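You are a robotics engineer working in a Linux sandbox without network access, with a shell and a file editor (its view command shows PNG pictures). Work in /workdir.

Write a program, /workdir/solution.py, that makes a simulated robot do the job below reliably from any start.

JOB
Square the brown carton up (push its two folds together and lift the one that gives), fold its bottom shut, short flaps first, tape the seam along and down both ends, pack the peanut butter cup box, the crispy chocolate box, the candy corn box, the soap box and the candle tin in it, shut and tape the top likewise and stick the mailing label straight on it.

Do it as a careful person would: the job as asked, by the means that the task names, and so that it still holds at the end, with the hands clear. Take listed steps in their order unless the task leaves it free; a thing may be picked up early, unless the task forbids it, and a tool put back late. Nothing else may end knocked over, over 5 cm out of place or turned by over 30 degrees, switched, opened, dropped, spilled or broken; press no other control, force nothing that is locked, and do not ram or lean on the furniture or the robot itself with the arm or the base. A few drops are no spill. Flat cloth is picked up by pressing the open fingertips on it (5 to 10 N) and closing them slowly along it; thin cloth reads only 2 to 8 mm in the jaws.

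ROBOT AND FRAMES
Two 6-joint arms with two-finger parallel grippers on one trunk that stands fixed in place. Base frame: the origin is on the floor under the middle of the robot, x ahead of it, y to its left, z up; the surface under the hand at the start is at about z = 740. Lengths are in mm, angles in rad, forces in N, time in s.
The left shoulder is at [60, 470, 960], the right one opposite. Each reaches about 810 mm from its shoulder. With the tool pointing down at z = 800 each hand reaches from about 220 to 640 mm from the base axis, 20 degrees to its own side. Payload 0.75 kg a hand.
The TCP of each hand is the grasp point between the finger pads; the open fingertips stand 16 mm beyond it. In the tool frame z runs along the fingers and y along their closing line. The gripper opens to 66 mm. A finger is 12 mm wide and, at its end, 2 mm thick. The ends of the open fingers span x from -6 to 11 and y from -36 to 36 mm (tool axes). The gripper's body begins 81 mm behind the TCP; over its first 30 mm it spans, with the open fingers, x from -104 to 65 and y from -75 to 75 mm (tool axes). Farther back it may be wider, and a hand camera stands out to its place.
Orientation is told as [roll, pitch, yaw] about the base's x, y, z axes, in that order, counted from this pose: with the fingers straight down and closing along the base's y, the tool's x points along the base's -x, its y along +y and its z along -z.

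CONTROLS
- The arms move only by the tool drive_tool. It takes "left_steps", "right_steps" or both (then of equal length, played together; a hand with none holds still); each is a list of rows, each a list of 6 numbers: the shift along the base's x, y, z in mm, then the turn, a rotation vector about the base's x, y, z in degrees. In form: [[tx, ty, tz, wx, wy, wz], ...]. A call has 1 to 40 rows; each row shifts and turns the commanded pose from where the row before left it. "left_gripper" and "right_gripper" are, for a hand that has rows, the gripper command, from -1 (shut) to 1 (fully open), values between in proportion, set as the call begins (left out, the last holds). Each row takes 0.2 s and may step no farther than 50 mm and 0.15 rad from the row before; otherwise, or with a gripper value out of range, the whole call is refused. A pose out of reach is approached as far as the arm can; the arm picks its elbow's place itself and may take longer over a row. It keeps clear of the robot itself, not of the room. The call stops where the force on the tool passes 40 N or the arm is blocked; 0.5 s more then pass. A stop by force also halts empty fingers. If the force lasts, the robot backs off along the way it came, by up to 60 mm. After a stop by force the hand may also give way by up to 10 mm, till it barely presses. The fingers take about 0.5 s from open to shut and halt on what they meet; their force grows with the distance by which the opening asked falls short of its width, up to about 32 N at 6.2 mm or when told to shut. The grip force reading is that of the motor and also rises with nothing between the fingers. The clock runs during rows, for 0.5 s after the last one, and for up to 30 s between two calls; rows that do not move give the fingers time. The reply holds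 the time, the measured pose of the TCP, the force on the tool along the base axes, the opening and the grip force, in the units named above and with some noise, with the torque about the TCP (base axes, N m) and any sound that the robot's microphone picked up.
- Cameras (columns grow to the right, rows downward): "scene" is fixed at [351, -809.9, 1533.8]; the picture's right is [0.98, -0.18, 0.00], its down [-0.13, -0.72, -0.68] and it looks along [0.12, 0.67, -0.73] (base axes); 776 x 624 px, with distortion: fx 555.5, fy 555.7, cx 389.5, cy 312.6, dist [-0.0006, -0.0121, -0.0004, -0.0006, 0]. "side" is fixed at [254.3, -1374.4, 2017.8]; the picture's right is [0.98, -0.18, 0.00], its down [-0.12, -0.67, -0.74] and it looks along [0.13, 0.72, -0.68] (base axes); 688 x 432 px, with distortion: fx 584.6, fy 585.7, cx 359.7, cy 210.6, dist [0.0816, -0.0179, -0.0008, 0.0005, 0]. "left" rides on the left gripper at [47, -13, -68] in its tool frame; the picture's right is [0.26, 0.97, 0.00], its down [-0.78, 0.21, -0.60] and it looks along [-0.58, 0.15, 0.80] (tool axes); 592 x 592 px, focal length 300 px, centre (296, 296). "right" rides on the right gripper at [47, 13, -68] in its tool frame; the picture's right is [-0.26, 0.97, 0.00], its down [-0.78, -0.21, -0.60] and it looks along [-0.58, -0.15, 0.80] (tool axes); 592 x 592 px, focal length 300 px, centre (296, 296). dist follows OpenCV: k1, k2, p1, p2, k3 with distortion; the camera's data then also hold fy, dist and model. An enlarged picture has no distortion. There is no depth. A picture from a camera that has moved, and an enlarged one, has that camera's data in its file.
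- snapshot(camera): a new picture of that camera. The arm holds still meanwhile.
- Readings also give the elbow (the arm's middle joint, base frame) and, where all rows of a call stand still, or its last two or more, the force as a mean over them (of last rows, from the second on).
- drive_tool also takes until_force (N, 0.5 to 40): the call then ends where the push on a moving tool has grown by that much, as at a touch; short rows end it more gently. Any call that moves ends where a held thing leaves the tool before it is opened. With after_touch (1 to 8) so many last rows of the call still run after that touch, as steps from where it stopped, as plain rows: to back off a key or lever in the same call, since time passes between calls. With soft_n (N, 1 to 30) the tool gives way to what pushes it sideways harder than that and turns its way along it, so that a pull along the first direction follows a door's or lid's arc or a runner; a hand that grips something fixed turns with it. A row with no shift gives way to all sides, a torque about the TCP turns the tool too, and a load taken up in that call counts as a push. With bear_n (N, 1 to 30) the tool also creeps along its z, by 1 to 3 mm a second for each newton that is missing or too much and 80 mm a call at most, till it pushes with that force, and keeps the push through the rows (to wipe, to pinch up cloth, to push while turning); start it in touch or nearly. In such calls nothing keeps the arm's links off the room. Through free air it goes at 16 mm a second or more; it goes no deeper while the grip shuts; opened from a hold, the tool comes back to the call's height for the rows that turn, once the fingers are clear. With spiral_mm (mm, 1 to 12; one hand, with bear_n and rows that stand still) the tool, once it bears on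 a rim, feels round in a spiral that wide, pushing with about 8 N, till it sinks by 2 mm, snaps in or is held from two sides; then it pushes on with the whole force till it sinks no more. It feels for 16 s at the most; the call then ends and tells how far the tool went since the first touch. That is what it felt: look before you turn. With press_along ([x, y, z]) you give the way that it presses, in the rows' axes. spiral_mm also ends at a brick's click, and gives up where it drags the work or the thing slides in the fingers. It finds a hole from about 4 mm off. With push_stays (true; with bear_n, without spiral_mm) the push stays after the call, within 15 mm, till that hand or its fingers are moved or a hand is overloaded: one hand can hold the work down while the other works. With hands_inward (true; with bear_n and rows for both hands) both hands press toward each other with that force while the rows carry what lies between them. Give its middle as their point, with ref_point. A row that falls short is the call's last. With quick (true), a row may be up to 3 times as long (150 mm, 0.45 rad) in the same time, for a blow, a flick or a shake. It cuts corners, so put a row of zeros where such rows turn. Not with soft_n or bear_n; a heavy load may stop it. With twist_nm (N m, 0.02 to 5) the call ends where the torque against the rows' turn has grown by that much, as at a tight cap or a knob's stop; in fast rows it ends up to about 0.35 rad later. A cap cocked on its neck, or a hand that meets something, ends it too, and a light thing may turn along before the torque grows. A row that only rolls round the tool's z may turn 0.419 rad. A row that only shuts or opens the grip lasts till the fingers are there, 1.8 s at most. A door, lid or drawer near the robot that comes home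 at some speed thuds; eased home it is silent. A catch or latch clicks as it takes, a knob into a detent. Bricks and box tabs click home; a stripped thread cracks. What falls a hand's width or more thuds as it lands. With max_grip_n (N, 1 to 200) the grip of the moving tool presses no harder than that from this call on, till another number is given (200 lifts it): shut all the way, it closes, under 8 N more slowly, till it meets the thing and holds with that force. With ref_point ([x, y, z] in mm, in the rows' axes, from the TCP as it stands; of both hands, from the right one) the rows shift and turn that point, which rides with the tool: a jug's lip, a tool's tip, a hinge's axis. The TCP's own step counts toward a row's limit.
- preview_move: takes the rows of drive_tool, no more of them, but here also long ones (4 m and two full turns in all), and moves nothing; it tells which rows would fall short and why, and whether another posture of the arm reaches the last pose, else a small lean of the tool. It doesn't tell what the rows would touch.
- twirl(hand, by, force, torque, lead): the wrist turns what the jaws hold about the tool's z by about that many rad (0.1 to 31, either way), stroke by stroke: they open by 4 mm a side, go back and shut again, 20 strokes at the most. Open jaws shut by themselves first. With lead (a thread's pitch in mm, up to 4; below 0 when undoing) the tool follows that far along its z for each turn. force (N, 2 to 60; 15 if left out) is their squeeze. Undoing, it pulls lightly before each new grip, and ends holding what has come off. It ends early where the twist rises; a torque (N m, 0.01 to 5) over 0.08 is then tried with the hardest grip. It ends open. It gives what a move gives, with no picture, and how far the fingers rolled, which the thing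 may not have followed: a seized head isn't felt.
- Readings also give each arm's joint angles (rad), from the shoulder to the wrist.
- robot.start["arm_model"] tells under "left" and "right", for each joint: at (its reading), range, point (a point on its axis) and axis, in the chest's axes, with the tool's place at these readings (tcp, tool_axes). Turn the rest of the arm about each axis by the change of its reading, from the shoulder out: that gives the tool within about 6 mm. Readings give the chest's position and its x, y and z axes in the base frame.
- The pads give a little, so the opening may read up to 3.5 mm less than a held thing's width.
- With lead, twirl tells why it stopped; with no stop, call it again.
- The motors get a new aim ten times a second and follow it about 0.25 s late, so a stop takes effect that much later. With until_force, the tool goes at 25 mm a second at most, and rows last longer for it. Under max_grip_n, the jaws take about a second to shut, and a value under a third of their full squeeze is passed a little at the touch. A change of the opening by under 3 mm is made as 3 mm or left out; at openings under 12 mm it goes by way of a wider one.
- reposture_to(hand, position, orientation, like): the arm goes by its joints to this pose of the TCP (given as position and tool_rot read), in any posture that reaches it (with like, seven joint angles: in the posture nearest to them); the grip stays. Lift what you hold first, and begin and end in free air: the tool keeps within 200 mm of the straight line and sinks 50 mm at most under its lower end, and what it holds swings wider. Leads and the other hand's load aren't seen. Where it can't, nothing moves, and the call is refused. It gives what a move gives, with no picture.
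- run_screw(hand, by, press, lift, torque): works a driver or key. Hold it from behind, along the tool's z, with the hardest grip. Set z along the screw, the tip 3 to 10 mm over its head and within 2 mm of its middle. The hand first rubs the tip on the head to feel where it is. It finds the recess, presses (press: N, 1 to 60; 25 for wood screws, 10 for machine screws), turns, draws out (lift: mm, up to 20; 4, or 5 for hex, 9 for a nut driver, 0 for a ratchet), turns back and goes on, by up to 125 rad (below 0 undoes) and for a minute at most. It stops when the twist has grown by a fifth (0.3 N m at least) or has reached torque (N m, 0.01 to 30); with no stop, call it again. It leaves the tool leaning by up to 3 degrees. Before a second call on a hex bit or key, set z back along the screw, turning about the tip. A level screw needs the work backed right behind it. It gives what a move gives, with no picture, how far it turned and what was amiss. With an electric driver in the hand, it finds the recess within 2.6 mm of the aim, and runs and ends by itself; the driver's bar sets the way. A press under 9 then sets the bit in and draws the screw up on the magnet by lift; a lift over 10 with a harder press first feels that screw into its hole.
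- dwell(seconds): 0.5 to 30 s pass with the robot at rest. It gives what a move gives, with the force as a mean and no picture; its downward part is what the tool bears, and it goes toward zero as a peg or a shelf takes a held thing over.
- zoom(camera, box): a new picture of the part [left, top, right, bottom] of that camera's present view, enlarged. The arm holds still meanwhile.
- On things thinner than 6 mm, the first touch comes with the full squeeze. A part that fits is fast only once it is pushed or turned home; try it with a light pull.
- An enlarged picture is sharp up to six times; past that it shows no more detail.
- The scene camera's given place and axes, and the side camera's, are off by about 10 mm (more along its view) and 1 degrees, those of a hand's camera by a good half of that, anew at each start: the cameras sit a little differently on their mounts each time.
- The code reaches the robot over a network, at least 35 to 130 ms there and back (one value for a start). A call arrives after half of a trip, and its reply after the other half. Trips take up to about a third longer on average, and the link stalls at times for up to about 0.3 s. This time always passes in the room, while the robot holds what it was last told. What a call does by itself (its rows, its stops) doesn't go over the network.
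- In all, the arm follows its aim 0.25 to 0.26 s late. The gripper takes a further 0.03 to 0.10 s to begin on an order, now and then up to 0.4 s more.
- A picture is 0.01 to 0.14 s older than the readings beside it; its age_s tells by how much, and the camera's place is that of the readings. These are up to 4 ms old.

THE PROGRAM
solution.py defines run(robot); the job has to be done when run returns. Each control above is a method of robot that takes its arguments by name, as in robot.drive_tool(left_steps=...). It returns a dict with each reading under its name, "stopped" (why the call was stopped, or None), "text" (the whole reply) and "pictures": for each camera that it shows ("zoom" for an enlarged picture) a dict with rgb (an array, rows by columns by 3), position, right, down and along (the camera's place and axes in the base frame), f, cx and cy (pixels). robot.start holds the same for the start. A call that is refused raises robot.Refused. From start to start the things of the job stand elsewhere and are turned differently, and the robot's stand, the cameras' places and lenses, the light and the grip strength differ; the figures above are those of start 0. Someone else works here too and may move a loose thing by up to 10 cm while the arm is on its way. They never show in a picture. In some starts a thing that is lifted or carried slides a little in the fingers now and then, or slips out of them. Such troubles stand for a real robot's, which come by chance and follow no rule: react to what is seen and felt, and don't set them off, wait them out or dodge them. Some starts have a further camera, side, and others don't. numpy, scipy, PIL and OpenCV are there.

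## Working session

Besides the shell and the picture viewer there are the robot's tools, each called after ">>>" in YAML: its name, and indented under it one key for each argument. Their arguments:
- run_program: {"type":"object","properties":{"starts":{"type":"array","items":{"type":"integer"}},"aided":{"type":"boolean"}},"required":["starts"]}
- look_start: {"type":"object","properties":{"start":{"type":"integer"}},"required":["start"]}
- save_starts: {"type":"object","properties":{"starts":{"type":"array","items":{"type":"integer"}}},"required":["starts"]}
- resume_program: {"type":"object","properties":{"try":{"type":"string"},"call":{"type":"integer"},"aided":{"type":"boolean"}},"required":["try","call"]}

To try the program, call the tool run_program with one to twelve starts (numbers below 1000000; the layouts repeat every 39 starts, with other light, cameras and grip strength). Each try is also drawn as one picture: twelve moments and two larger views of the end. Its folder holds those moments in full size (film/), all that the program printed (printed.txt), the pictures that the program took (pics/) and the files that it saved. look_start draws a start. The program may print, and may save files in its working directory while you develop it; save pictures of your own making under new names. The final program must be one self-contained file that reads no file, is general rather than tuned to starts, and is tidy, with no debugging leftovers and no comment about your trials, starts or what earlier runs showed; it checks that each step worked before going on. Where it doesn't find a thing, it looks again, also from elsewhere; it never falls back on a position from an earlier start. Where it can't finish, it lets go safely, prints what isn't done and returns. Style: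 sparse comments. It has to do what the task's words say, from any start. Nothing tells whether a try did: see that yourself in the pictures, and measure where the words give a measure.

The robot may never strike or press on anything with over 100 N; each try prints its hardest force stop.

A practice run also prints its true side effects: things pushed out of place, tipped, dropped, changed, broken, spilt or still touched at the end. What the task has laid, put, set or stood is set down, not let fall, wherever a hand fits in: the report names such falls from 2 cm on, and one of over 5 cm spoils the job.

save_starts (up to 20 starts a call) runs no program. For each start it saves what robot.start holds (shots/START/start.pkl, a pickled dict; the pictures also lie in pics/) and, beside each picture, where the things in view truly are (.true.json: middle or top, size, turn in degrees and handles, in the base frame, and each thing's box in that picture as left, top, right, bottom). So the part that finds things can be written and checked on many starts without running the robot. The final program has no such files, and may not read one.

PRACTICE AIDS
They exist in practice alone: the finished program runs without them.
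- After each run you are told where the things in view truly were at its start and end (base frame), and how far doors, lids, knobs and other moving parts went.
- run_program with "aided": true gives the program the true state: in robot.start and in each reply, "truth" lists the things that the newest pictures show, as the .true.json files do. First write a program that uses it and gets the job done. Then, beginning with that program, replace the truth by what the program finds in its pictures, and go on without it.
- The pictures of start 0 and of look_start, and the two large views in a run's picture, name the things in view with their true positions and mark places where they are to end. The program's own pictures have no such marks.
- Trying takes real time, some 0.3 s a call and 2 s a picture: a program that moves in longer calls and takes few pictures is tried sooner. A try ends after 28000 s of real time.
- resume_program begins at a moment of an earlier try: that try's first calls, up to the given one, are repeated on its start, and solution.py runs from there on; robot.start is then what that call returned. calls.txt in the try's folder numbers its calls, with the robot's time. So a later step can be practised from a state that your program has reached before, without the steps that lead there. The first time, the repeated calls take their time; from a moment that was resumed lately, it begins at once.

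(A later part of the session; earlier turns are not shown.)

```bash
cd /workdir && cat src/a_geometry.py src/b_rig.py src/c1_things.py
```

```text
"""Squares, tapes, packs and labels the carton with both arms. Lengths in mm, angles in degrees (joints in rad)."""
import collections
import itertools

import cv2
import numpy as np
from scipy.optimize import least_squares, minimize
from scipy.spatial.transform import Rotation


class Trouble(Exception):
    """A step did not work."""


# ---------------------------------------------------------------- geometry

X, Y, Z = np.eye(3)
ZERO = np.zeros(3)
HANDS = ('left', 'right')
SIDE = {'left': 1, 'right': -1}
DOWN, FORWARD = np.diag([-1.0, 1.0, -1.0]), np.diag([1.0, -1.0, -1.0])
norm = np.linalg.norm


def vec(*values):
    return np.array(values, float)


def unit(v):
    return np.asarray(v, float) / norm(v)


def sin(degrees):
    return np.sin(np.radians(degrees))


def cos(degrees):
    return np.cos(np.radians(degrees))


def wrap(degrees, period=360):
    return (degrees + period / 2) % period - period / 2


def cross(a, b):
    return np.array([a[1] * b[2] - a[2] * b[1], a[2] * b[0] - a[0] * b[2], a[0] * b[1] - a[1] * b[0]])


def from_rotvec(w):
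    return cv2.Rodrigues(np.asarray(w, float))[0]


def to_rotvec(R):
    return Rotation.from_matrix(R).as_rotvec()


def rot(axis, degrees):
    return from_rotvec(unit(axis) * np.radians(degrees))


def aim(z, x=None, y=None):
    """Tool axes with the fingers along z and the x or y axis as near as can be to the one given."""
    z = unit(z)
    y = unit(cross(z, x) if y is None else y - z * (y @ z))
    return np.column_stack([cross(y, z), y, z])


def steps(first, last, size):
    return np.linspace(first, last, max(1, int(np.ceil(abs(last - first) / size))) + 1)


class Pose:
    """Place and axes of the TCP, with the force that the hand is to exert."""

    def __init__(self, p, R, F=ZERO):
        self.p, self.R, self.F = np.asarray(p, float), R, np.asarray(F, float)

    def __add__(self, shift):
        return Pose(self.p + shift, self.R, self.F)

    def at(self, point):
        return self.p + self.R @ point

    def back(self, distance):
        return Pose(self.p - distance * self.R[:, 2], self.R)


TIP = vec(4, 0, 16)


def placed(p, R, F=ZERO, point=TIP):
    """The pose that puts a point of the tool at p."""
    return Pose(p - R @ point, R, F)


# ---------------------------------------------------------------- arm model

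SHOULDER = {h: vec(60, 470 * SIDE[h], 960) for h in HANDS}
MIRROR = {'left': vec(-1, 1, 1, -1, 1, -1), 'right': np.ones(6)}
LOWEST = vec(-3.054, -1.815, 0.035, -3.054, -1.833, -3.054)
HIGHEST = vec(3.054, 1.222, 3.107, 3.054, 2.199, 3.054)
UPPER_ARM, FOREARM, WRIST, REACH = vec(60, 0, 300), 300, 200, 590
STIFFNESS = vec(70, 300, 230, 60, 100, 8) * 1e3
FRICTION = vec(3, 1.5, 5.5, 3.5, 4.3, 3.5) / 1e3
GEAR_LOSS = vec(0.3, 0.6, 0.6, 0.3, 0.3, 0.3)
SAG = vec(0, 39, 19, 86, 20, 0) / 1e6


def chain(hand, q):
    """TCP, tool axes, and a point and the direction of each joint's axis."""
    q = q * MIRROR[hand]
    frames = [np.eye(3)]
    for axis, angle in zip((Z, Y, Y, Z, Y, Z), q):
        frames.append(frames[-1] @ from_rotvec(axis * angle))
    shoulder = SHOULDER[hand]
    elbow = shoulder + frames[2] @ UPPER_ARM
    wrist = elbow + FOREARM * frames[3][:, 2]
    axes = np.array([frame[:, k] for frame, k in zip(frames[1:], (2, 1, 1, 2, 1, 2))]) * MIRROR[hand][:, None]
    return wrist + WRIST * frames[6][:, 2], frames[6], np.array([shoulder, shoulder, elbow, wrist, wrist, wrist]), axes


def forward(hand, q):
    return Pose(*chain(hand, q)[:2])


def stretch(hand, pose):
    return norm(pose.at(-WRIST * Z) - SHOULDER[hand])


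def inverse(hand, pose, near=None):
    """Joint angles, in the wrist posture nearest to the given ones; out of reach the arm is straight."""
    w = pose.at(-WRIST * Z) - SHOULDER[hand]
    upper = norm(UPPER_ARM)
    d = np.clip(norm(w), 60, upper + FOREARM - 0.5)
    slope = np.arctan2(np.hypot(w[0], w[1]), w[2])
    q1 = np.arctan2(w[1], w[0])
    q2 = slope - np.arccos((upper ** 2 + d * d - FOREARM ** 2) / (2 * upper * d)) - np.arctan2(*UPPER_ARM[::2])
    q3 = slope + np.arccos((FOREARM ** 2 + d * d - upper ** 2) / (2 * FOREARM * d)) - q2
    M = (from_rotvec(Z * q1) @ from_rotvec(Y * (q2 + q3))).T @ pose.R
    postures = [MIRROR[hand] * vec(q1, q2, q3, np.arctan2(s * M[1, 2], s * M[0, 2]),
                                   s * np.arccos(np.clip(M[2, 2], -1, 1)), np.arctan2(s * M[2, 1], -s * M[2, 0]))
                for s in (1, -1)]
    if near is None:
        return postures[0]
    for q in postures:
        q[3::2] += 2 * np.pi * np.round((near - q)[3::2] / (2 * np.pi))
    return min(postures, key=lambda q: np.abs(q - near).sum())


def joint_room(q):
    return min((q - LOWEST).min(), (HIGHEST - q).min())


def deflection(hand, q, loads):
    """How far the soft joints give under the arm's own weight and under (force, tool point) loads."""
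    p, R, points, axes = chain(hand, q)
    weights = np.array([points[3]] * 3 + [p - 100 * R[:, 2]] * 3)
    total = -SAG * np.cross(axes, weights - points)[:, 2]
    for force, point in loads:
        total += np.cross(axes, p + R @ point - points) @ force / STIFFNESS
    return total


def shoulder_moment(hand, q, loads=()):
    """The weight that the shoulder has to lift, in kg m."""
    p, R, points, axes = chain(hand, q)
    masses = [(1.16, points[2]), (0.55, points[3]), (1.12, p - 100 * R[:, 2])]
    masses += [(-force[2] / 9.81, p + R @ point) for force, point in loads]
    return sum(mass * cross(point - points[1], -Z) @ axes[1] for mass, point in masses) / 1000


# ---------------------------------------------------------------- motion

class Arm:
    """Turns true poses into commands, allowing for the joints' offsets, softness and friction."""

    def __init__(self, hand, reply):
        self.hand = hand
        self.offsets, self.mount_error = np.zeros(6), np.zeros(6)
        self.point, self.loads = TIP, []
        self.read(reply)
        self.restart()

    def read(self, reply):
        self.angles = np.delete(reply[self.hand + '_joint angles'], 2)
        self.opening = reply[self.hand + '_opening']
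        self.reading = Pose(reply[self.hand + '_position'],
                            Rotation.from_euler('xyz', reply[self.hand + '_tool_rot']).as_matrix() @ DOWN)

    def restart(self):
        self.sent, self.goal, self.q = self.reading, self.pose, self.angles + self.offsets
        self.lead, self.trim = np.zeros(6), ZERO

    @property
    def pose(self):
        return forward(self.hand, self.angles + self.offsets)

    @property
    def tip(self):
        return self.pose.at(self.point)

    @property
    def error(self):
        return self.goal.at(self.point) - self.tip

    def command(self, goal, q):
        give = deflection(self.hand, q, self.loads + [(-goal.F, self.point)])
        friction = self.lead * (FRICTION + GEAR_LOSS * np.abs(give))
        return forward(self.hand, q - give + friction - self.offsets)

    def row(self, goal):
        q = inverse(self.hand, goal + self.trim, self.q)
        if joint_room(q) < -0.05 or stretch(self.hand, goal) > REACH + 16:
            raise Trouble(f'the {self.hand} hand cannot reach {goal.p.round()}')
        self.lead = np.where(np.abs(q - self.q) > 0.0015, np.sign(q - self.q), self.lead)
        self.goal, self.q = goal, q
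        command = self.command(goal, q)
        row = np.r_[command.p - self.sent.p, np.degrees(to_rotvec(command.R @ self.sent.R.T))]
        row /= max(1, norm(row[:3]) / 49.5, norm(row[3:]) / 8.5)
        row = np.r_[row[:3].round(1), row[3:].round(2)]
        self.sent = Pose(self.sent.p + row[:3], from_rotvec(np.radians(row[3:])) @ self.sent.R)
        return row.tolist()

    def between(self, a, b, share):
        R = from_rotvec(to_rotvec(b.R @ a.R.T) * share) @ a.R
        start = a.at(self.point)
        return placed(start + (b.at(self.point) - start) * share, R, a.F + (b.F - a.F) * share, self.point)


def by_hand(make):
    return {h: make(h) for h in HANDS}


class Rig:
    def __init__(self, robot):
        self.robot = robot
        self.arms = by_hand(lambda h: Arm(h, robot.start))
        self.heard = ''

    def call(self, control, **arguments):
        reply = getattr(self.robot, control)(**arguments)
        if control != 'snapshot':
            for arm in self.arms.values():
                arm.read(reply)
            self.heard += reply.get('heard') or ''
        return reply

    def drive(self, paths, **options):
        rows = {h + '_steps': [self.arms[h].row(goal) for goal in path] for h, path in paths.items()}
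        stopped = self.call('drive_tool', **rows, **options)['stopped']
        if stopped:
            for h in paths:
                self.arms[h].restart()
            raise Trouble(stopped)

    def move(self, ways, speed=28, turn=6, **options):
        """Straight lines through the poses given for each hand; speed and turn are per row."""
        ways = {h: [self.arms[h].goal] + (way if isinstance(way, list) else [way]) for h, way in ways.items()}
        paths = {h: [] for h in ways}
        for i in range(1, max(map(len, ways.values()))):
            legs = {h: (way[min(i, len(way)) - 1], way[min(i, len(way) - 1)]) for h, way in ways.items()}
            count = int(np.ceil(max(max(norm(b.p - a.p) / speed, norm(b.F - a.F) / 2.5, 0.1,
                                        np.degrees(norm(to_rotvec(b.R @ a.R.T))) / turn) for a, b in legs.values())))
            for h, leg in legs.items():
                paths[h] += [self.arms[h].between(*leg, (k + 1) / count) for k in range(count)]
        for i in range(0, max(map(len, paths.values())), 40):
            self.drive({h: path[i:i + 40] for h, path in paths.items()}, **options)

    def swing(self, goals, turn=7.5, **options):
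        """A move by the joints, into the usual wrist posture."""
        spans = {h: (self.arms[h].q, inverse(h, goal)) for h, goal in goals.items()}
        shares = steps(0, 1, 0.08 / max(np.abs(b - a).max() + 1e-6 for a, b in spans.values()))[1:]
        for h in goals:
            self.arms[h].trim = ZERO
        self.move({h: [forward(h, a + (b - a) * s) for s in shares] for h, (a, b) in spans.items()}, 42, turn, **options)

    def reposture(self, hand, goal, near=None):
        arm = self.arms[hand]
        q = inverse(hand, goal, near)
        arm.lead, arm.trim = np.zeros(6), ZERO
        command = arm.command(goal, q)
        position, angles = command.p.round(1), Rotation.from_matrix(command.R @ DOWN).as_euler('xyz').round(4)
        reply = self.call('reposture_to', hand=hand, position=position.tolist(), orientation=angles.tolist(),
                          like=np.insert(q - arm.offsets, 2, 0).round(3).tolist())
        arm.goal, arm.q = goal, inverse(hand, goal, arm.angles)
        arm.sent = Pose(position, Rotation.from_euler('xyz', angles).as_matrix() @ DOWN)
        if reply['stopped']:
            arm.restart()
            raise Trouble(reply['stopped'])

    def correct(self, hand, axes=np.eye(3), gain=0.7):
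        """Takes a part of the present error along the given axes into the coming rows."""
        arm, axes = self.arms[hand], np.reshape(axes, (-1, 3))
        arm.trim = np.clip(arm.trim + gain * axes.T @ (axes @ arm.error), -20, 20)

    def settle(self, hands, tolerance=2.0, axes=np.eye(3)):
        for _ in range(3):
            off = [h for h in hands if norm(np.reshape(axes, (-1, 3)) @ self.arms[h].error) > tolerance]
            if not off:
                return
            for h in off:
                self.correct(h, axes)
            self.drive({h: [self.arms[h].goal] for h in off})

    def shift(self, shifts, **options):
        self.move({h: Pose(self.arms[h].goal.p + shift, self.arms[h].goal.R) for h, shift in shifts.items()}, **options)

    def grip(self, hands, opening, rows=2, **options):
        orders = {h + '_gripper': min(1.0, opening / 33 - 1) for h in hands}
        self.drive({h: [self.arms[h].goal] * rows for h in hands}, **orders, **options)

    def wait(self, seconds):
        self.call('dwell', seconds=seconds)


# ---------------------------------------------------------------- the things

TABLE, BOARD = 740, 746
PLATFORM_EDGE, PLATFORM_TOP = 182, 833
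TOOL_BOARD, TREAT_BOARD = (165, 140), (160, 100)
HALF_N, HALF_T, HALF_DEPTH, SKIN, FLAP = 86.5, 121.5, 50.5, 2, 86
HALF_FLAT, HALF_OPEN = 205, 137
FOOTPRINT = (HALF_N + SKIN, HALF_T + SKIN)
RIM = {'bottom up': 927, 'upright': 843}
HEIGHT = {'flat': 760, 'tube': 917, 'bottom up': 1013, 'on its side': 917, 'upright': 929}
LYING_Z = 828.5
GUN_Z, ROLLER, ROLL, ROLL_AT = 775, 12.5, 54, vec(-109, 58, 0)
LABEL, LABEL_Z = (114, 76), 821

Treat = collections.namedtuple('Treat', 'name length width height hue n t base offset lean')
TREATS = [Treat('peanut butter cup box', 110, 52, 28, 170, -33, 32, 0, 0, 0),
          Treat('crispy chocolate box', 105, 50, 26, 95, 33, 42, 0, 0, 0),
          Treat('candy corn box', 85, 50, 30, 46, 33, 42, 26, 0, 0),
          Treat('soap box', 75, 50, 30, 270, -33, 70, 28, 17, 0),
          Treat('candle tin', 54, 54, 36, 20, -33, 0, 28, 0, 8)]


class Place:
    """A spot on the table with a heading. The carton's axes are n (across the seam), t (along it) and z."""

    def __init__(self, x, y, yaw):
        self.c, self.yaw, self.R = vec(x, y, 0), yaw, rot(Z, yaw)
        self.n, self.t = self.R[:, 0], self.R[:, 1]

    def __repr__(self):
        return f'({self.c[0]:.1f}, {self.c[1]:.1f}) turned {self.yaw:.1f}'

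    @property
    def values(self):
        return vec(*self.c[:2], self.yaw)

    def at(self, n=0, t=0, z=0):
        return self.c + self.R @ vec(n, t, z)

    def world(self, points):
        return self.c + points @ self.R.T

    def local(self, points):
        return (points - self.c) @ self.R

    def moved(self, n=0, t=0, turn=0):
        return Place(*self.at(n, t)[:2], self.yaw + turn)

    def toward(self, other, share):
        return Place(*(self.values + (other.values - self.values) * share))

    def near(self, other, distance, turn):
        return norm(self.c - other.c) <= distance and abs(wrap(self.yaw - other.yaw)) <= turn

    def tip(self, p, R, F=ZERO, point=TIP):
        return placed(self.at(*p), self.R @ R, self.R @ F, point)

    def corners(self, half):
        return self.world(vec([1, 1, 0], [-1, 1, 0], [-1, -1, 0], [1, -1, 0]) * vec(*half, 0))

    def gap(self, half, points):
        """How far the points lie outside the rectangle that is centred here; below zero inside."""
        d = np.abs(self.local(points)[..., :2]) - half
        return norm(np.maximum(d, 0), axis=-1) + np.minimum(d.max(-1), 0)


def apart(a, half_a, b, half_b):
    """The gap between two rectangles."""
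    return max((np.abs(p.local(q.at())[:2]) - half_p - np.abs(p.R.T @ q.R)[:2, :2] @ half_q).max()
               for p, half_p, q, half_q in ((a, half_a, b, half_b), (b, half_b, a, half_a)))
```

```bash
cd /workdir && cat src/d_paths.py src/e_plan.py
```

```text
# ---------------------------------------------------------------- poses

GRIPPER_BODY = vec([65, 12, -96], [65, -12, -96], [25, 75, -100], [25, -75, -100], [-113, 0, -140], [35, 0, -200])


def leaning(heading, lean, roll=0):
    """Fingers down, the wrist leaning toward a heading; unrolled, the hand's camera is on the low side."""
    return rot(Z, heading) @ rot(Y, lean) @ FORWARD @ rot(Z, roll)


def bearing(v):
    return np.degrees(np.arctan2(v[1], v[0]))


def strain(hand, pose, loads=()):
    """Above zero, the pose is near the end of what the arm can do; roughly in mm."""
    q, body = inverse(hand, pose), pose.p + GRIPPER_BODY @ pose.R.T
    return max(stretch(hand, pose) - 575, 200 * (0.15 - joint_room(q)), 100 * (0.3 - q[4]),
               400 * (shoulder_moment(hand, q, loads) - 1.47),
               PLATFORM_EDGE + 6 - body[body[:, 2] < PLATFORM_TOP + 6, 0].min(initial=1000))


def easiest(cost, choices):
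    """The first choice that costs nothing, else the cheapest."""
    costs = []
    for choice in choices:
        costs.append(cost(choice))
        if costs[-1] <= 0:
            return choice
    return choices[int(np.argmin(costs))]


def reachable(hand, make, choices):
    return make(easiest(lambda choice: strain(hand, make(choice)), choices))


def both(make, values):
    return by_hand(lambda h: [make(h, value) for value in values])


def raised(hand, pose, z):
    """The pose lifted till the fingertips are at z, and drawn toward the shoulder where that is out of reach."""
    pose = Pose(pose.p + max(0, z - pose.at(TIP)[2]) * Z, pose.R)
    inward = (SHOULDER[hand] - pose.at(-WRIST * Z)) * (1, 1, 0)
    return pose + 1.15 * max(0, stretch(hand, pose) - 580) * unit(inward)


def watching(hand, target, heading, distance, height):
    """The pose that shows a target in the part of the picture that the fingers leave free."""
    R = leaning(heading + 5 * SIDE[hand], np.degrees(np.arctan2(distance, height - target[2])) - 13)
    return placed(vec(*target[:2], height) + distance * rot(Z, heading) @ X, R, point=MOUNT_AT[hand])


def lookout(hand, place, top, turn=0):
    heading = bearing(SHOULDER[hand] - place.at()) + (turn - 12) * SIDE[hand]
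    return watching(hand, place.at(z=(TABLE + top) / 2), heading, 250, max(1060, top + 165))


def station(hand, index):
    """Poses that show the whole table from differing postures."""
    x, y, z, about_x, about_y, about_z = [(400, 330, 1010, 0, 0, 0), (420, 400, 960, -28, 12, -35),
                                          (430, 190, 970, -25, -18, -10), (350, 260, 1050, 18, -10, -55),
                                          (470, 250, 950, 10, 15, 25), (400, 150, 1030, -35, -5, -60)][index]
    s = SIDE[hand]
    return Pose(vec(x, s * y, z), rot(Z, s * about_z) @ from_rotvec(np.radians([s * about_x, about_y, 0])) @ DOWN)


def on_flat(hand, flat, above=0, force=0):
    return flat.tip((0, 110 * SIDE[hand], 752 + above), leaning(90 * SIDE[hand], 33), -force * Z)


def beside_fold(hand, flat, gap, above=0, force=0):
    s = SIDE[hand]
    push = vec(0, -s * force, 0) if hand == 'right' else vec(0, -0.75 * force, -force / 3)
    return flat.tip((0, s * (HALF_FLAT + 5 + gap), 742 + above), leaning(90 * s, 19 if hand == 'left' else 12), push)


def raising(hand, flat, angle, shift):
    """The right fingers lift their fold to that angle and then lean over it, while the left ones push against them."""
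    flat = flat.moved(0, -np.interp(angle, [28, 76], [0, shift]))
    force = np.interp(angle, [14, 26, 40, 60, 84], [15, 11, 7, 4.5, 4])
    if hand == 'left':
        push = vec(0, -force, 0) + np.interp(angle, [14, 28], [1, 0]) * vec(0, force / 4, -force / 3)
        return flat.tip((0, HALF_FLAT + 5, np.interp(angle, [20, 32], [742, 745])),
                        leaning(90, np.interp(angle, [45, 80], [19, 44])), push)
    p = 0, -35 - 170 * cos(angle) - 4 * sin(angle), 743 + 170 * sin(angle)
    touch = vec(-1, 0, 16) + np.interp(angle, [20, 50], [0, 1]) * vec(-6, 0, -16)
    lean = np.interp(angle, [20, 45, 84], [12, 2, -10])
    return flat.tip(p, leaning(-90, lean), force * vec(0, 1, -sin(angle) / 2), touch)


def on_back_wall(tube, angle, above=0, force=0):
    return tube.tip((0, 85 - 173 * cos(angle), 744 + 173 * sin(angle) + above), leaning(90, 38), -force * Z)


PINCHES = [(26, 25, 0), (21, 25, 0), (16, 25, 0), (11, 25, 0), (7, 25, 0), (7, 12, 4), (7, 0, 8)]


def pinching(hand, box, depth, style, angle=0, lift=0, out=0):
    """On the near short flaps of the lying carton, tipped up by that angle; it reaches depth beyond its middle."""
    tilt, height, splay = style
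    tilt = 25 if out and not angle else tilt
    R, bend = box.R @ rot(Y, angle), rot(Z, -splay * SIDE[hand] * angle / 90)
    centre = box.at(z=TABLE + depth * sin(angle) + (HALF_N + SKIN) * cos(angle) + lift)
    axes = R @ bend @ leaning(180, 90 - tilt)
    return placed(centre + R @ (vec(-47, HALF_T * SIDE[hand], height) - 36 * bend @ X) - out * axes[:, 2], axes)


def clamping(hand, box, angle=0, lift=0, out=0, force=0):
    """On the end walls of the carton that stands bottom up, tipped away from the robot by that angle."""
    s, R = SIDE[hand], box.R @ rot(Y, angle)
    centre = box.at(z=TABLE + (HALF_DEPTH + FLAP) * cos(angle) + (HALF_N + SKIN) * sin(angle) + lift)
    return placed(centre + R @ vec(-55, s * (HALF_T + SKIN + out), 9), R @ leaning(90 * s, 90), R @ (-s * force * Y))


def on_short_flap(hand, box, rim, angle, out=0, across=0, lean=None):
    s, radius = SIDE[hand], 52
    normal = vec(0, s * cos(angle), sin(angle))
    p = vec(across, s * (HALF_T - radius * sin(angle)), rim - 4 + radius * cos(angle)) + (4 + out) * normal
    force = 0 if out else np.interp(angle, [0, 15, 90, 150], [0, 1.5, 3, 3.5])
    return box.tip(p, leaning(90 * s, lean or min(45, 154 - angle), 180), -force * normal)


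def on_long_flap(hand, box, rim, angle, out=0, press=0):
    s = SIDE[hand]

    def make(heading, angle=90):
        normal = vec(s * cos(angle), 0, sin(angle))
        p = vec(s * (HALF_N - 62 * sin(angle)), 18 * s, rim + 62 * cos(angle)) + (3 + out) * normal
        force = press + (0 if out else np.interp(angle, [0, 15, 90], [0, 1.5, 3.5]))
        return box.tip(p, leaning(heading, 47), -force * normal)
    headings = range(70, 125, 5) if hand == 'left' else range(-150, -180, -5)
    return make(easiest(lambda heading: max(strain(hand, make(heading, a)) for a in (0, 90)), headings), angle)


def caging(hand, box, rim, out=0, above=0):
    """The open fingers on either side of the corner that is nearest to the hand's shoulder."""
    s = SIDE[hand]

    def make(choice):
        angle, lean = choice
        middle = vec(HALF_N + SKIN - 33 * sin(angle), HALF_T + SKIN - 33 * cos(angle))
        p = s * (middle + (out + 6) * vec(cos(angle), sin(angle)))
        return box.tip((*p, rim - 20 + above), leaning(angle + 90 - 90 * s, lean))
    return reachable(hand, make, [(45, 15), (50, 22), (55, 29), (60, 36), (65, 43), (68, 50)])


def straddling(box, rim, above=0, force=0):
    return box.tip((0, 70, rim + SKIN + above), leaning(90, 30), -force * Z)


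def steadying(box, rim, above=0, force=0):
    def make(choice):
        return box.tip((60, choice[0], rim + SKIN + above), leaning(choice[1], 40), -force * Z)
    return reachable('left', make, [(-30, 15), (-30, 30), (-20, 45), (-10, 55), (0, 60)])


class Grasp:
    """Where the tape gun is in the right hand: its roller and its axes, in tool axes."""
    ON_HANDLE = Pose(vec(-184, 33, -9), rot(Y, -38) @ DOWN @ rot(Z, 180))

    def __init__(self, pivot=8, slide=ZERO):
        self.pivot, self.slide = pivot, slide
        self.R = rot(Y, pivot) @ self.ON_HANDLE.R.T
        self.roller = slide - self.R @ self.ON_HANDLE.p
        self.loads = [(-4.5 * Z, self.roller + self.R @ vec(-112, 45, 0))]

    def rolling(self, box, t, z, lean, force=ZERO):
        """The roller in the seam's plane, the handle leaning ahead."""
        gun = rot(X, -lean) @ np.column_stack([-Z, -Y, -X])
        return box.tip((0, t, z), gun @ self.R.T, force, self.roller)

    def lying(self, gun, above=0):
        """The gun on its side; the hand is canted round the handle, which keeps the wrist from straightening."""
        def make(cant):
            handle = self.ON_HANDLE.p
            return gun.tip(handle + (GUN_Z + above) * Z, rot(X, -cant) @ self.R.T, point=self.roller + self.R @ handle)

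        def wrist_turn(cant):
            return 3.65 - inverse('right', make(cant) + -above * Z)[3] % (2 * np.pi)
        return make(easiest(wrist_turn, range(0, 18, 2)) + 0.15 * above)


def holding(treat, base, R, lean):
    """On a treat whose underside has its middle at base."""
    return placed(base + R @ vec(-treat.offset, 0, treat.height - 16), R @ leaning(0, lean))


def stowing(treat, box, t, z):
    """The treat is rolled, so that the gripper's body stays in the middle of the opening."""
    s, roll = np.sign(treat.n), 18
    base = box.at(treat.n + 2 * s, t, z + treat.width / 2 * sin(roll))
    return holding(treat, base, box.R @ rot(Y, -roll * s) @ rot(Z, 90), treat.lean)


def holding_label(place, z, back=0, rise=0):
    """The label's near third between the fingertips, bent up by 30 degrees; place and z are those of the flat label."""
    return place.tip((-40 - back, 0, z + 12 + rise), rot(Y, 30) @ rot(Z, -40) @ aim(X, x=Y))


def patting(place, z, along, above=0, force=0):
    return place.tip((along, 0, z + above), leaning(0, 30), -force * Z)


# ---------------------------------------------------------------- where to work

def best_place(wishes, start):
    """The place near the given one at which the wishes, each above zero where unmet, are met best."""
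    def misfit(x):
        return norm(np.r_[np.maximum(wishes(Place(*x)), 0), 0.04 * (x - start.values) * (1, 1, 3)])
    x = start.values
    for size in (30, 12):
        simplex = x + size * vec([0, 0, 0], [1, 0, 0], [0, 1, 0], [0, 0, 0.25])
        x = minimize(misfit, x, method='Nelder-Mead', options=dict(initial_simplex=simplex, xatol=1, fatol=0.2)).x
    return Place(*x)


def strains(poses):
    return [strain(h, pose) for h in HANDS for pose in poses[h]]


def pinch_style(spot, depth):
    return easiest(lambda style: max(strain(h, pinching(h, spot, depth, style, 90, 12)) for h in HANDS), PINCHES)


def tape_track(top):
    """The roller's t, z and the handle's lean: up the first end, along the seam and down the other end."""
    wall, z = HALF_T + SKIN + ROLLER, top + ROLLER
    return ([(-wall, top - drop, -28) for drop in (46, 33, 20, 7)],
            [(t, z, np.interp(t, [-112, -55, 116], [-4, 15, 42])) for t in (-112, -85, -55, -20, 15, 50, 80, 116)],
            [(wall, top - drop, 44) for drop in (8, 21, 35, 48)])


class Bench:
    """What is known of the table and of the things on it."""

    def __init__(self, edge, boards, gun, label, treats):
        self.edge, self.boards, self.gun, self.label, self.treats = edge, boards, gun, label, treats

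    def treat_outlines(self, but=None):
        return [(place, (t.length / 2, t.width / 2)) for t, place in self.treats.items() if t is not but]

    def crowding(self, place, half, overhang, margin=12):
        corners = place.corners(half)
        others = self.boards + self.treat_outlines() + [(self.gun.moved(-141, 50), (153, 62))]
        return [2 * excess for excess in [-overhang - self.edge.local(corners)[:, 0].min(),
                                          max(margin - apart(place, half, *other) for other in others)]]

    def room_to_stand(self, box, overhang):
        corners = box.corners(FOOTPRINT)
        return self.crowding(box, FOOTPRINT, overhang) + [2 * (PLATFORM_EDGE + 8 - corners[:, 0].min()),
                                                          (-8 - self.edge.local(corners)[:, 0].min()) / 10]

    def room_to_pinch(self, box, depth, spot):
        style = pinch_style(spot, depth)
        corners = box.corners((HALF_DEPTH + FLAP, HALF_T))
        return [PLATFORM_EDGE + 8 - corners[:, 0].min()] + strains(
            both(lambda h, out: pinching(h, box, depth, style, out=out), (0, 62)))

    def room_to_fold(self, box, rim):
        return (strains(both(lambda h, angle: on_short_flap(h, box, rim, angle), (0, 150)))
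                + strains(both(lambda h, angle: on_long_flap(h, box, rim, angle), (0,)))
                + strains(both(lambda h, out: caging(h, box, rim, out), (0,))))

    def room_to_set_down(self, box, depth):
        style = pinch_style(box, depth)
        return strains(both(lambda h, out: pinching(h, box, depth, style, 90, 12, out), (0,)))

    def middle(self, yaw=0):
        return Place(385, 0, yaw)

    def shift_for_tube(self, flat, spot):
        return np.clip(flat.at(0, 85)[1] - spot.c[1], 80, 170)

    def spot_for_flat(self, flat, spot):
        def wishes(flat):
            shift, fingers = self.shift_for_tube(flat, spot), (50, HALF_FLAT + 24)
            return (self.crowding(flat, (HALF_OPEN, HALF_FLAT), 70, 3) + self.crowding(flat, fingers, 70, 0)
                    + [2 * (ROLL - flat.moved(0, -HALF_FLAT - 30).gap((52, 30), self.gun.at(*ROLL_AT)))]
                    + [max(-apart(flat, (50, HALF_FLAT + 45), *other) for other in self.treat_outlines())]
                    + strains(both(lambda h, angle: raising(h, flat, angle, shift), (0, 84)))
                    + [strain('left', on_back_wall(flat.moved(0, 85 - shift), 82, 35))]
                    + self.room_to_pinch(flat.moved(0, 85 - shift), HALF_DEPTH + FLAP, spot))
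        if max(wishes(flat)) <= 4:
            return flat
        return best_place(wishes, Place(425, flat.c[1], 0))

    def spot_for_bottom(self):
        return best_place(lambda box: self.room_to_stand(box, 30) + self.room_to_fold(box, RIM['bottom up'])
                          + self.room_to_set_down(box, HALF_DEPTH + FLAP), self.middle())

    def spot_for_taping(self, now, rim):
        grasp, (first_end, seam, second_end) = Grasp(), tape_track(rim + SKIN)
        track = [(-175, *first_end[0][1:]), first_end[-1], seam[0], seam[2], seam[-1], second_end[-1]]

        def wishes(box):
            return (self.room_to_stand(box, 65) + self.room_to_stand(now.toward(box, 0.6), 80)
                    + [1.5 * strain('right', grasp.rolling(box, *point), grasp.loads) for point in track]
                    + [strain('left', straddling(box, rim)), strain('left', steadying(box, rim))]
                    + strains(both(lambda h, out: caging(h, box, rim, out), (0,))))
        return best_place(wishes, self.middle(54))

    def spot_for_lying(self, spot):
        def wishes(box):
            return (self.crowding(box, (HALF_DEPTH + SKIN, HALF_T), 10) + self.crowding(box.moved(-43), (94, 124), 110)
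                    + self.room_to_pinch(box, HALF_DEPTH + SKIN, spot)
                    + strains(both(lambda h, out: clamping(h, box, 90, out=out), (0,))))
        return best_place(wishes, Place(max(425, spot.c[0]), spot.c[1], 0))

    def spot_for_packing(self):
        def wishes(box):
            return (self.room_to_stand(box, 45) + self.room_to_fold(box, RIM['upright'])
                    + self.room_to_set_down(box, HALF_DEPTH + SKIN)
                    + [strain('left', stowing(treat, box, 42, 940)) for treat in TREATS[:2]])
        return best_place(wishes, self.middle())

    def spot_for_treat(self, treat, box):
        """A free and level place within easy reach of the left hand."""
        def cost(place):
            half = (treat.length / 2 + 5, 62)
            own = (treat.length / 2, treat.width / 2)
            return max([5 - self.edge.local(place.corners(own))[:, 0].min(), 40 - apart(place, half, box, FOOTPRINT)]
                       + [-apart(place, half, *other) for other in self.treat_outlines(but=treat)]
                       + [min(4 - apart(place, own, *board), 4 + board[0].gap(board[1], place.corners(own)).max())
                          for board in self.boards])
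        start = self.treats[treat]
        places = [Place(x, y, bearing(SHOULDER['left'] - vec(x, y, 0)))
                  for x in range(300, 600, 15) for y in range(200, 620, 15)
                  if norm(SHOULDER['left'][:2] - (x, y)) < 540]
        return easiest(cost, sorted(places, key=lambda place: norm(place.c - start.c)))

    def level(self, place):
        return BOARD if any(board.gap(half, place.at()) < 0 for board, half in self.boards) else TABLE
```

```bash
cd /workdir && cat src/f_job.py
```

```text
# ---------------------------------------------------------------- the job

class Job(Rig):
    def __init__(self, robot):
        super().__init__(robot)
        self.bench, self.box, self.shape, self.angles = None, None, 'flat', {}
        self.grasp, self.gun_home = None, None

    # ------------------------------------------------------------ looking and moving about

    @property
    def rim(self):
        return RIM[self.shape]

    def look(self, hands=HANDS):
        return [View(self.arms[h], self.call('snapshot', camera=h)['pictures'][h]) for h in hands]

    def clear_height(self):
        shut = self.shape in RIM and min(self.angles.values(), default=0) > 40
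        return max(850, HEIGHT[self.shape] + (-5 if shut else 25))

    def approach(self, poses, **options):
        self.swing({h: raised(h, pose, self.clear_height()) for h, pose in poses.items()}, **options)
        self.move(poses, speed=22)
        self.settle(poses)

    def rise(self, hands=HANDS):
        for h in hands:
            self.arms[h].trim = ZERO
        self.move({h: raised(h, self.arms[h].goal, self.clear_height()) for h in hands})

    def inspect(self, shape=None, guess=None):
        """Both hands go to where they see the carton, and it is found anew."""
        self.shape, guess = shape or self.shape, guess or self.box
        self.rise()
        for turn in (0, 22, -18):
            self.swing(by_hand(lambda h: lookout(h, guess, HEIGHT[self.shape], turn)), left_gripper=1, right_gripper=1)
            if self.find_carton(self.look(), guess):
                return
        raise Trouble('the carton is not to be seen')

    def survey(self):
        views = []
        for h in HANDS:
            self.reposture(h, station(h, 0))
        for index in range(6):
            self.swing(by_hand(lambda h: station(h, index)), left_gripper=1, right_gripper=1)
            views += self.look()
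        self.calibrate(views)
        self.find_things(views)
        self.gun_home = self.bench.gun
        self.inspect()

    def calibrate(self, views):
        for h, (offsets, mount_error) in calibration(views).items():
            arm = self.arms[h]
            arm.q, arm.offsets, arm.mount_error = arm.q + offsets - arm.offsets, offsets, mount_error
            arm.goal = forward(h, arm.q)

    # ------------------------------------------------------------ squaring and turning

    def slide_flat(self, spot):
        flat = self.box
        self.approach(by_hand(lambda h: on_flat(h, flat, 14)))
        self.move(by_hand(lambda h: on_flat(h, flat, 0, 6)), speed=6)
        self.move(both(lambda h, s: on_flat(h, flat.toward(spot, s), 0, 6), (0.5, 1)), speed=6, turn=1.5)
        self.move(by_hand(lambda h: on_flat(h, spot, 20)), speed=10)
        self.inspect(guess=spot)

    def square_up(self):
        flat = self.box
        shift = self.bench.shift_for_tube(flat, self.spot)
        tube = flat.moved(0, 85 - shift)
        self.approach(by_hand(lambda h: beside_fold(h, flat, 9, 16)))
        self.move(both(lambda h, way: beside_fold(h, flat, *way), [(6, 1), (0, 0, 2), (0, 0, 15)]), speed=5)
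        self.move(both(lambda h, angle: raising(h, flat, angle, shift), steps(2, 84, 3)))
        self.shape = 'tube'
        aside = self.arms['left'].goal.back(0) + 35 * flat.t
        self.move({'left': [aside + 40 * Z, aside + 190 * Z, on_back_wall(tube, 82, 35)]})
        self.move({'left': on_back_wall(tube, 82, 0, 7)}, speed=8)
        self.shift({'right': 30 * Z - 60 * flat.t})
        self.move({'left': [on_back_wall(tube, angle, 0, 7) for angle in steps(82, 135, 4.5)]})
        self.wait(10)
        self.move({'left': [on_back_wall(tube, angle, 0, angle / 10 - 6.5) for angle in steps(135, 90, 7.5)]
                   + [on_back_wall(tube, 90, 40)]})
        self.inspect(guess=tube)

    def tip_up(self, spot):
        """Takes the lying carton by its near short flaps and stands it on its far end."""
        box, shape = self.box, 'bottom up' if self.shape == 'tube' else 'upright'
        depth = HALF_DEPTH + (FLAP if self.shape == 'tube' else SKIN)
        style = pinch_style(spot, depth)
        self.approach(by_hand(lambda h: pinching(h, box, depth, style, out=62)))
        self.move(both(lambda h, out: pinching(h, box, depth, style, out=out), (16, 0)), speed=12, turn=4)
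        self.grip(HANDS, 0, 4, max_grip_n=200)
        for arm in self.arms.values():
            arm.loads = [(-Z, TIP)]
        self.move(both(lambda h, angle: pinching(h, box.toward(spot, angle / 90), depth, style, angle, 18),
                       steps(0, 90, 6)), speed=14, turn=4)
        self.shape, self.angles = shape, {}
        for arm in self.arms.values():
            arm.loads = []
        self.move(by_hand(lambda h: pinching(h, spot, depth, style, 90, -1)), speed=4)
        self.grip(HANDS, 66, 3)
        self.move(by_hand(lambda h: raised(h, pinching(h, spot, depth, style, 90, out=25), HEIGHT[shape] - 15)))
        self.inspect(guess=spot)

    def twist(self, spot):
        """Turns the standing carton on the table, by two of its corners."""
        box, rim = self.box, self.rim
        self.approach(by_hand(lambda h: caging(h, box, rim, 22, 10)))
        self.move(by_hand(lambda h: caging(h, box, rim)), speed=8)
        self.move(both(lambda h, share: caging(h, box.toward(spot, share), rim), steps(0, 1, 0.1)[1:]), speed=10, turn=3)
        self.move(by_hand(lambda h: caging(h, spot, rim, 25, 10)), speed=12)
        self.inspect(guess=spot)

    def tip_over(self, spot):
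        """Clamps the carton that stands bottom up between the hands and lays it on a long side."""
        box = self.box
        self.approach(by_hand(lambda h: clamping(h, box, out=25)), left_gripper=0.33, right_gripper=0.33)
        self.move(both(lambda h, push: clamping(h, box, out=push[0], force=push[1]), [(3, 0), (0, 6)]), speed=6)
        for arm in self.arms.values():
            arm.loads = [(-Z, TIP)]
        self.move(both(lambda h, angle: clamping(h, box.toward(spot, angle / 90), angle, 18, force=6), steps(0, 90, 6)),
                  speed=10, turn=4)
        self.shape = 'on its side'
        for arm in self.arms.values():
            arm.loads = []
        self.move(by_hand(lambda h: clamping(h, spot, 90, force=6)), speed=4)
        self.move(both(lambda h, out: clamping(h, spot, 90, out / 3, out), (3, 30)), speed=8)
        self.inspect(guess=spot)

    # ------------------------------------------------------------ folding

    def fold_short_flaps(self, depths):
        """A flap stays down only when it has been bent well past level for a while."""
        box, rim = self.box, self.rim
        first = by_hand(lambda h: min(self.angles['short', h], 85))

        def pose(h, share, out=0):
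            return on_short_flap(h, box, rim, first[h] + (depths[h] - first[h]) * share, out)
        self.approach(by_hand(lambda h: pose(h, 0, 22)))
        self.move(both(pose, steps(0, 1, 0.05)), speed=10)
        self.wait(10)
        self.move(by_hand(lambda h: [on_short_flap(h, box, rim, depths[h] * share, 6) for share in steps(1, 0.55, 0.1)]))
        self.inspect()

    def fold_long_flaps(self):
        box, rim = self.box, self.rim
        first = by_hand(lambda h: min(self.angles['long', h], 60))
        self.approach(by_hand(lambda h: on_long_flap(h, box, rim, first[h], 28)), left_gripper=-1, right_gripper=-1)
        self.move(both(lambda h, s: on_long_flap(h, box, rim, first[h] + (90 - first[h]) * s), steps(0, 1, 0.08)), speed=10)
        self.hold_long_flaps()

    def fold_long_flaps_over_contents(self):
        """The short flap over the treats springs back, so it is held till the near long flap lies over it."""
        box, rim = self.box, self.rim

        def holding_short(angle, out=0):
            return on_short_flap('left', box, rim, angle, out, 30, 55)
        first = self.angles['short', 'left']
        self.approach({'left': holding_short(first, 22), 'right': on_long_flap('right', box, rim, 0, 28)},
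                      left_gripper=-1, right_gripper=-1)
        self.move({'left': [holding_short(angle) for angle in steps(first, 97, 8)]}, speed=10)
        self.move({'right': [on_long_flap('right', box, rim, angle) for angle in steps(0, 42, 7)]}, speed=10)
        self.move({'left': [holding_short(90, 8), holding_short(90, 8) + 45 * box.t + 40 * Z]})
        self.rise(['left'])
        self.approach({'left': on_long_flap('left', box, rim, 0, 28)})
        self.move({'left': [on_long_flap('left', box, rim, angle) for angle in steps(0, 42, 7)]}, speed=10)
        self.move(both(lambda h, angle: on_long_flap(h, box, rim, angle), steps(42, 90, 7)), speed=10)
        self.hold_long_flaps()

    def hold_long_flaps(self):
        box, rim = self.box, self.rim
        self.move(by_hand(lambda h: on_long_flap(h, box, rim, 90, press=2)))
        self.wait(10)
        self.move(both(lambda h, angle: on_long_flap(h, box, rim, angle, 6), steps(90, 40, 10)))
        self.inspect()

    # ------------------------------------------------------------ taping

    def take_gun(self):
        right, plain = self.arms['right'], Grasp(0)
        self.swing({'right': plain.lying(self.bench.gun, 150)})
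        for above in (150, 60):
            self.move({'right': plain.lying(self.bench.gun, above)})
            self.settle(['right'])
            if not self.find_gun(self.look(['right'])):
                raise Trouble('the tape gun is not to be seen')
        gun = self.bench.gun
        self.move({'right': plain.lying(gun, 40)}, speed=12)
        self.move({'right': plain.lying(gun)}, speed=7)
        self.settle(['right'])
        self.grip(['right'], 0, 5, max_grip_n=200)
        if not 17 < right.opening < 26:
            raise Trouble('the handle of the tape gun is not in the hand')
        self.grasp = Grasp(4)
        right.loads = self.grasp.loads
        self.move({'right': [plain.lying(gun, above) for above in (25, 60, 100, 150)]}, speed=10)

    def return_gun(self):
        right, grasp, home = self.arms['right'], self.grasp, self.gun_home
        self.swing({'right': grasp.lying(home, 170)}, turn=4)
        self.move({'right': [grasp.lying(home, above) for above in (110, 70, 35)]}, speed=15)
        self.settle(['right'])
        self.move({'right': grasp.lying(home)}, speed=5)
        right.loads, right.point, self.grasp, self.bench.gun = [], TIP, None, home
        self.move({'right': right.goal})
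        self.grip(['right'], 66, 4)
        self.move({'right': [grasp.lying(home, above) for above in (30, 70, 120)]}, speed=15)

    def roll(self, points, force=ZERO, steer=None):
        """Rolls the gun through the points, and then corrects its course along the axes given."""
        self.move({'right': [self.grasp.rolling(self.box, *point, force) for point in points]}, speed=5, turn=1.6)
        self.correct('right', self.box.n if steer is None else steer, 0.5)

    def roll_along_wall(self, points, side):
        box, right = self.box, self.arms['right']
        t, z, lean = points[0]
        self.settle(['right'], 3)
        right.trim = right.trim - box.t * (box.t @ right.trim)
        self.roll([(t + 2 * side, z, lean)], steer=[box.n, Z])
        for point in points:
            self.roll([point], -2.5 * side * Y, [box.n, Z])

    def run_tape(self):
        box, rim, right = self.box, self.rim, self.arms['right']
        top = rim + SKIN
        first_end, seam, second_end = tape_track(top)
        z = seam[0][1]
        self.swing({'right': self.grasp.rolling(box, -205, max(top - 20, 885), -20),
                    'left': watching('left', box.at(0, -150, top), box.yaw + 75, 270, top + 190)}, turn=4)
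        self.find_grasp(self.look())
        right.point, right.loads = self.grasp.roller, self.grasp.loads
        self.approach({'left': straddling(box, rim, 56)})
        self.move({'left': straddling(box, rim, 0, 8)}, speed=7)

        self.move({'right': self.grasp.rolling(box, -152, *first_end[0][1:])}, speed=10, turn=3)
        self.roll_along_wall(first_end, -1)
        self.roll([(-141, top - 6, -28), (-141, z + 10, -20), (-114, z + 9, -5)], steer=[box.n, box.t])
        right.trim = right.trim * (1, 1, 0)
        for point in seam[:3]:
            self.roll([point], -6.5 * Z)
        self.move({'left': [straddling(box, rim, 30) + 25 * box.t, steadying(box, rim, 50) + 45 * box.n + 90 * box.t,
                            steadying(box, rim, 40) + 45 * box.n]})
        for point in seam[3:-1]:
            self.roll([point], -6.5 * Z)
        self.move({'left': steadying(box, rim, 14)})
        self.move({'left': steadying(box, rim, 0, 8)}, speed=6)
        self.roll(seam[-1:], -6.5 * Z)
        self.roll([(116, z + 8, 42), (146, z + 8, 44), (146, *second_end[0][1:])], steer=np.eye(3))
        self.roll_along_wall(second_end, 1)
        t, z, _ = second_end[-1]
        self.roll([(t, z, 32)], -2.5 * Y)
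        self.move({'right': self.grasp.rolling(box, t + 25, z, 30)}, speed=6)

        self.shift({'left': 50 * Z + 50 * box.n})
        self.swing({'left': lookout('left', box, HEIGHT[self.shape], 20) + 70 * Y})
        self.move({'right': [self.grasp.rolling(box, *point) for point in
                             [(t + 25, top + 40, 25), (0, top + 45, 20), (-170, top + 45, -5)]]}, speed=20, turn=4)

    def tape(self):
        self.take_gun()
        self.run_tape()
        self.return_gun()
        self.inspect()

    # ------------------------------------------------------------ packing

    def locate(self, treat):
        for turn in (0, 35, -35):
            place = self.bench.treats[treat]
            heading = bearing(SHOULDER['left'] - place.at()) + turn
            self.swing({'left': watching('left', place.at(z=760), heading, 110, 1020)}, left_gripper=1)
            if self.find_treat(treat, self.look(['left'])):
                return
        raise Trouble(f'the {treat.name} is not to be seen')

    def pick(self, treat, lean):
        """Comes down on the treat, looking once more from just above it."""
        for _ in range(4):
            place = self.bench.treats[treat]
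            inward = bearing(SHOULDER['left'] - place.at())
            yaw = inward if treat.length == treat.width else inward + wrap(place.yaw - inward, 180)
            if lean == treat.lean:
                yaw = 120 + wrap(yaw - 120, 180)
            pose = holding(treat, place.at(z=self.bench.level(place)), rot(Z, yaw), lean)
            if norm((self.arms['left'].goal.p - pose.p)[:2]) > 20:
                self.swing({'left': raised('left', pose, 860)})
            self.move({'left': pose + 42 * Z})
            self.settle(['left'])
            if not self.find_treat(treat, self.look(['left'])):
                raise Trouble(f'the {treat.name} is gone')
            if self.bench.treats[treat].near(place, 3, 360 if treat.length == treat.width else 5):
                break
        self.move({'left': pose}, speed=8)
        self.grip(['left'], 0, 3, max_grip_n=18)
        if abs(self.arms['left'].opening - treat.width) > 6:
            raise Trouble(f'the {treat.name} is not in the hand')
        self.move({'left': pose + 55 * Z}, speed=12)

    def bring_nearer(self, treat, lean):
        spot = self.bench.spot_for_treat(treat, self.box)
        self.pick(treat, lean)
        pose = holding(treat, spot.at(z=self.bench.level(spot)), spot.R, lean)
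        self.move({'left': [pose + 55 * Z, pose + 12 * Z]}, speed=18)
        self.settle(['left'])
        self.move({'left': pose + -Z}, speed=4)
        self.grip(['left'], 66, 3)
        self.move({'left': pose + 70 * Z})
        self.bench.treats[treat] = spot

    def pack(self, treat):
        self.locate(treat)
        place = self.bench.treats[treat]
        inward = bearing(SHOULDER['left'] - place.at())
        R = rot(Z, inward if treat.length == treat.width else inward + wrap(place.yaw - inward, 180))
        lean = easiest(lambda lean: strain('left', holding(treat, place.at(z=BOARD), R, lean)) - 8, range(0, 50, 4))
        if lean:
            self.bring_nearer(treat, lean + 4)
        self.pick(treat, treat.lean)
        box, floor, entry = self.box, TABLE + 7.5 + treat.base, 42 + treat.offset
        self.move({'left': raised('left', self.arms['left'].goal, 975)})
        self.swing({'left': stowing(treat, box, entry, 942)})
        self.settle(['left'])
        self.move({'left': stowing(treat, box, entry if treat.offset else treat.t, floor + 40)}, speed=20)
        self.move({'left': stowing(treat, box, treat.t - 8, floor + 8)}, speed=10)
        self.settle(['left'])
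        self.move({'left': stowing(treat, box, treat.t, floor - 1)}, speed=4)
        self.grip(['left'], treat.width + 9, 3)
        del self.bench.treats[treat]
        self.move({'left': stowing(treat, box, treat.t, floor + 25)}, speed=8)
        self.move({'left': [stowing(treat, box, entry if treat.offset else treat.t, floor + 60),
                            stowing(treat, box, entry, 938)]})
        self.inspect()

    # ------------------------------------------------------------ labelling

    def label(self):
        top = self.rim + SKIN
        for turn in (0, 30, -30):
            label = self.bench.label
            self.swing({'right': watching('right', label.at(z=LABEL_Z), label.yaw + 180 + turn, 110, 1040)})
            if self.find_label(self.look(['right'])):
                break
        else:
            raise Trouble('the label is not to be seen')
        label, spot = self.bench.label, self.box.moved(-40, 0, 90)
        self.approach({'right': holding_label(label, LABEL_Z, 35)}, right_gripper=0.55)
        self.move({'right': holding_label(label, LABEL_Z, 0, -2)}, speed=8)
        self.settle(['right'], 1.5)
        self.grip(['right'], 0, 4, max_grip_n=200)
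        self.move({'right': [holding_label(label, LABEL_Z, *way) for way in ((-5, 20), (-14, 55), (-14, 115))]}, speed=10)
        self.swing({'right': holding_label(spot, top, -24, 95), 'left': patting(spot, top, 90, 110)})
        self.move({'right': holding_label(spot, top, -24, 66)})
        self.settle(['right'], 1.5)
        aim_at = self.find_label_in_hand(self.look(), spot)
        self.move({'right': holding_label(aim_at, top, -24, 66)})
        self.settle(['right'], 1.5)
        self.move({'right': [holding_label(aim_at, top, *way) for way in ((-24, 55), (-12, 35), (-4, 18), (0, 2))]}, speed=5)
        self.move({'left': patting(spot, top, 38, 15)}, left_gripper=0.3)
        self.pat(spot, 38)
        self.pat(spot, 0)
        self.grip(['right'], 16)
        self.move({'right': [holding_label(aim_at, top, 30), holding_label(aim_at, top, 60, 10)]}, speed=6)
        self.move({'right': holding_label(aim_at, top, 110, 90)})
        self.pat(spot, -38)
        self.inspect()

    def pat(self, spot, along):
        top = self.rim + SKIN
        self.move({'left': [raised('left', self.arms['left'].goal, top + 20), patting(spot, top, along, 20)]}, speed=12)
        self.move({'left': patting(spot, top, along, 0, 6)}, speed=7)

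    # ------------------------------------------------------------ the steps

    def step_square(self):
        self.spot = self.bench.spot_for_bottom()
        for _ in range(2):
            spot = self.bench.spot_for_flat(self.box, self.spot)
            if not spot.near(self.box, 5, 2):
                self.slide_flat(spot)
        self.square_up()

    def step_stand(self):
        self.tip_up(self.spot)

    def step_bottom_short(self):
        self.fold_short_flaps({'left': 150, 'right': 150})

    def step_bottom_long(self):
        self.fold_long_flaps()

    def step_twist(self):
        self.twist(self.bench.spot_for_taping(self.box, self.rim))

    def step_turn_over(self):
        self.twist(self.spot)
        self.spot = self.bench.spot_for_packing()
        self.tip_over(self.bench.spot_for_lying(self.spot))

    def step_pack(self):
        for treat in TREATS:
            self.pack(treat)

    def step_top_short(self):
        self.fold_short_flaps({'left': 100, 'right': 150})

    STEPS = ['survey', 'step_square', 'step_stand', 'step_bottom_short', 'step_bottom_long', 'step_twist', 'tape',
             'step_turn_over', 'step_stand', 'step_pack', 'step_top_short', 'fold_long_flaps_over_contents',
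             'step_twist', 'tape', 'label']
```

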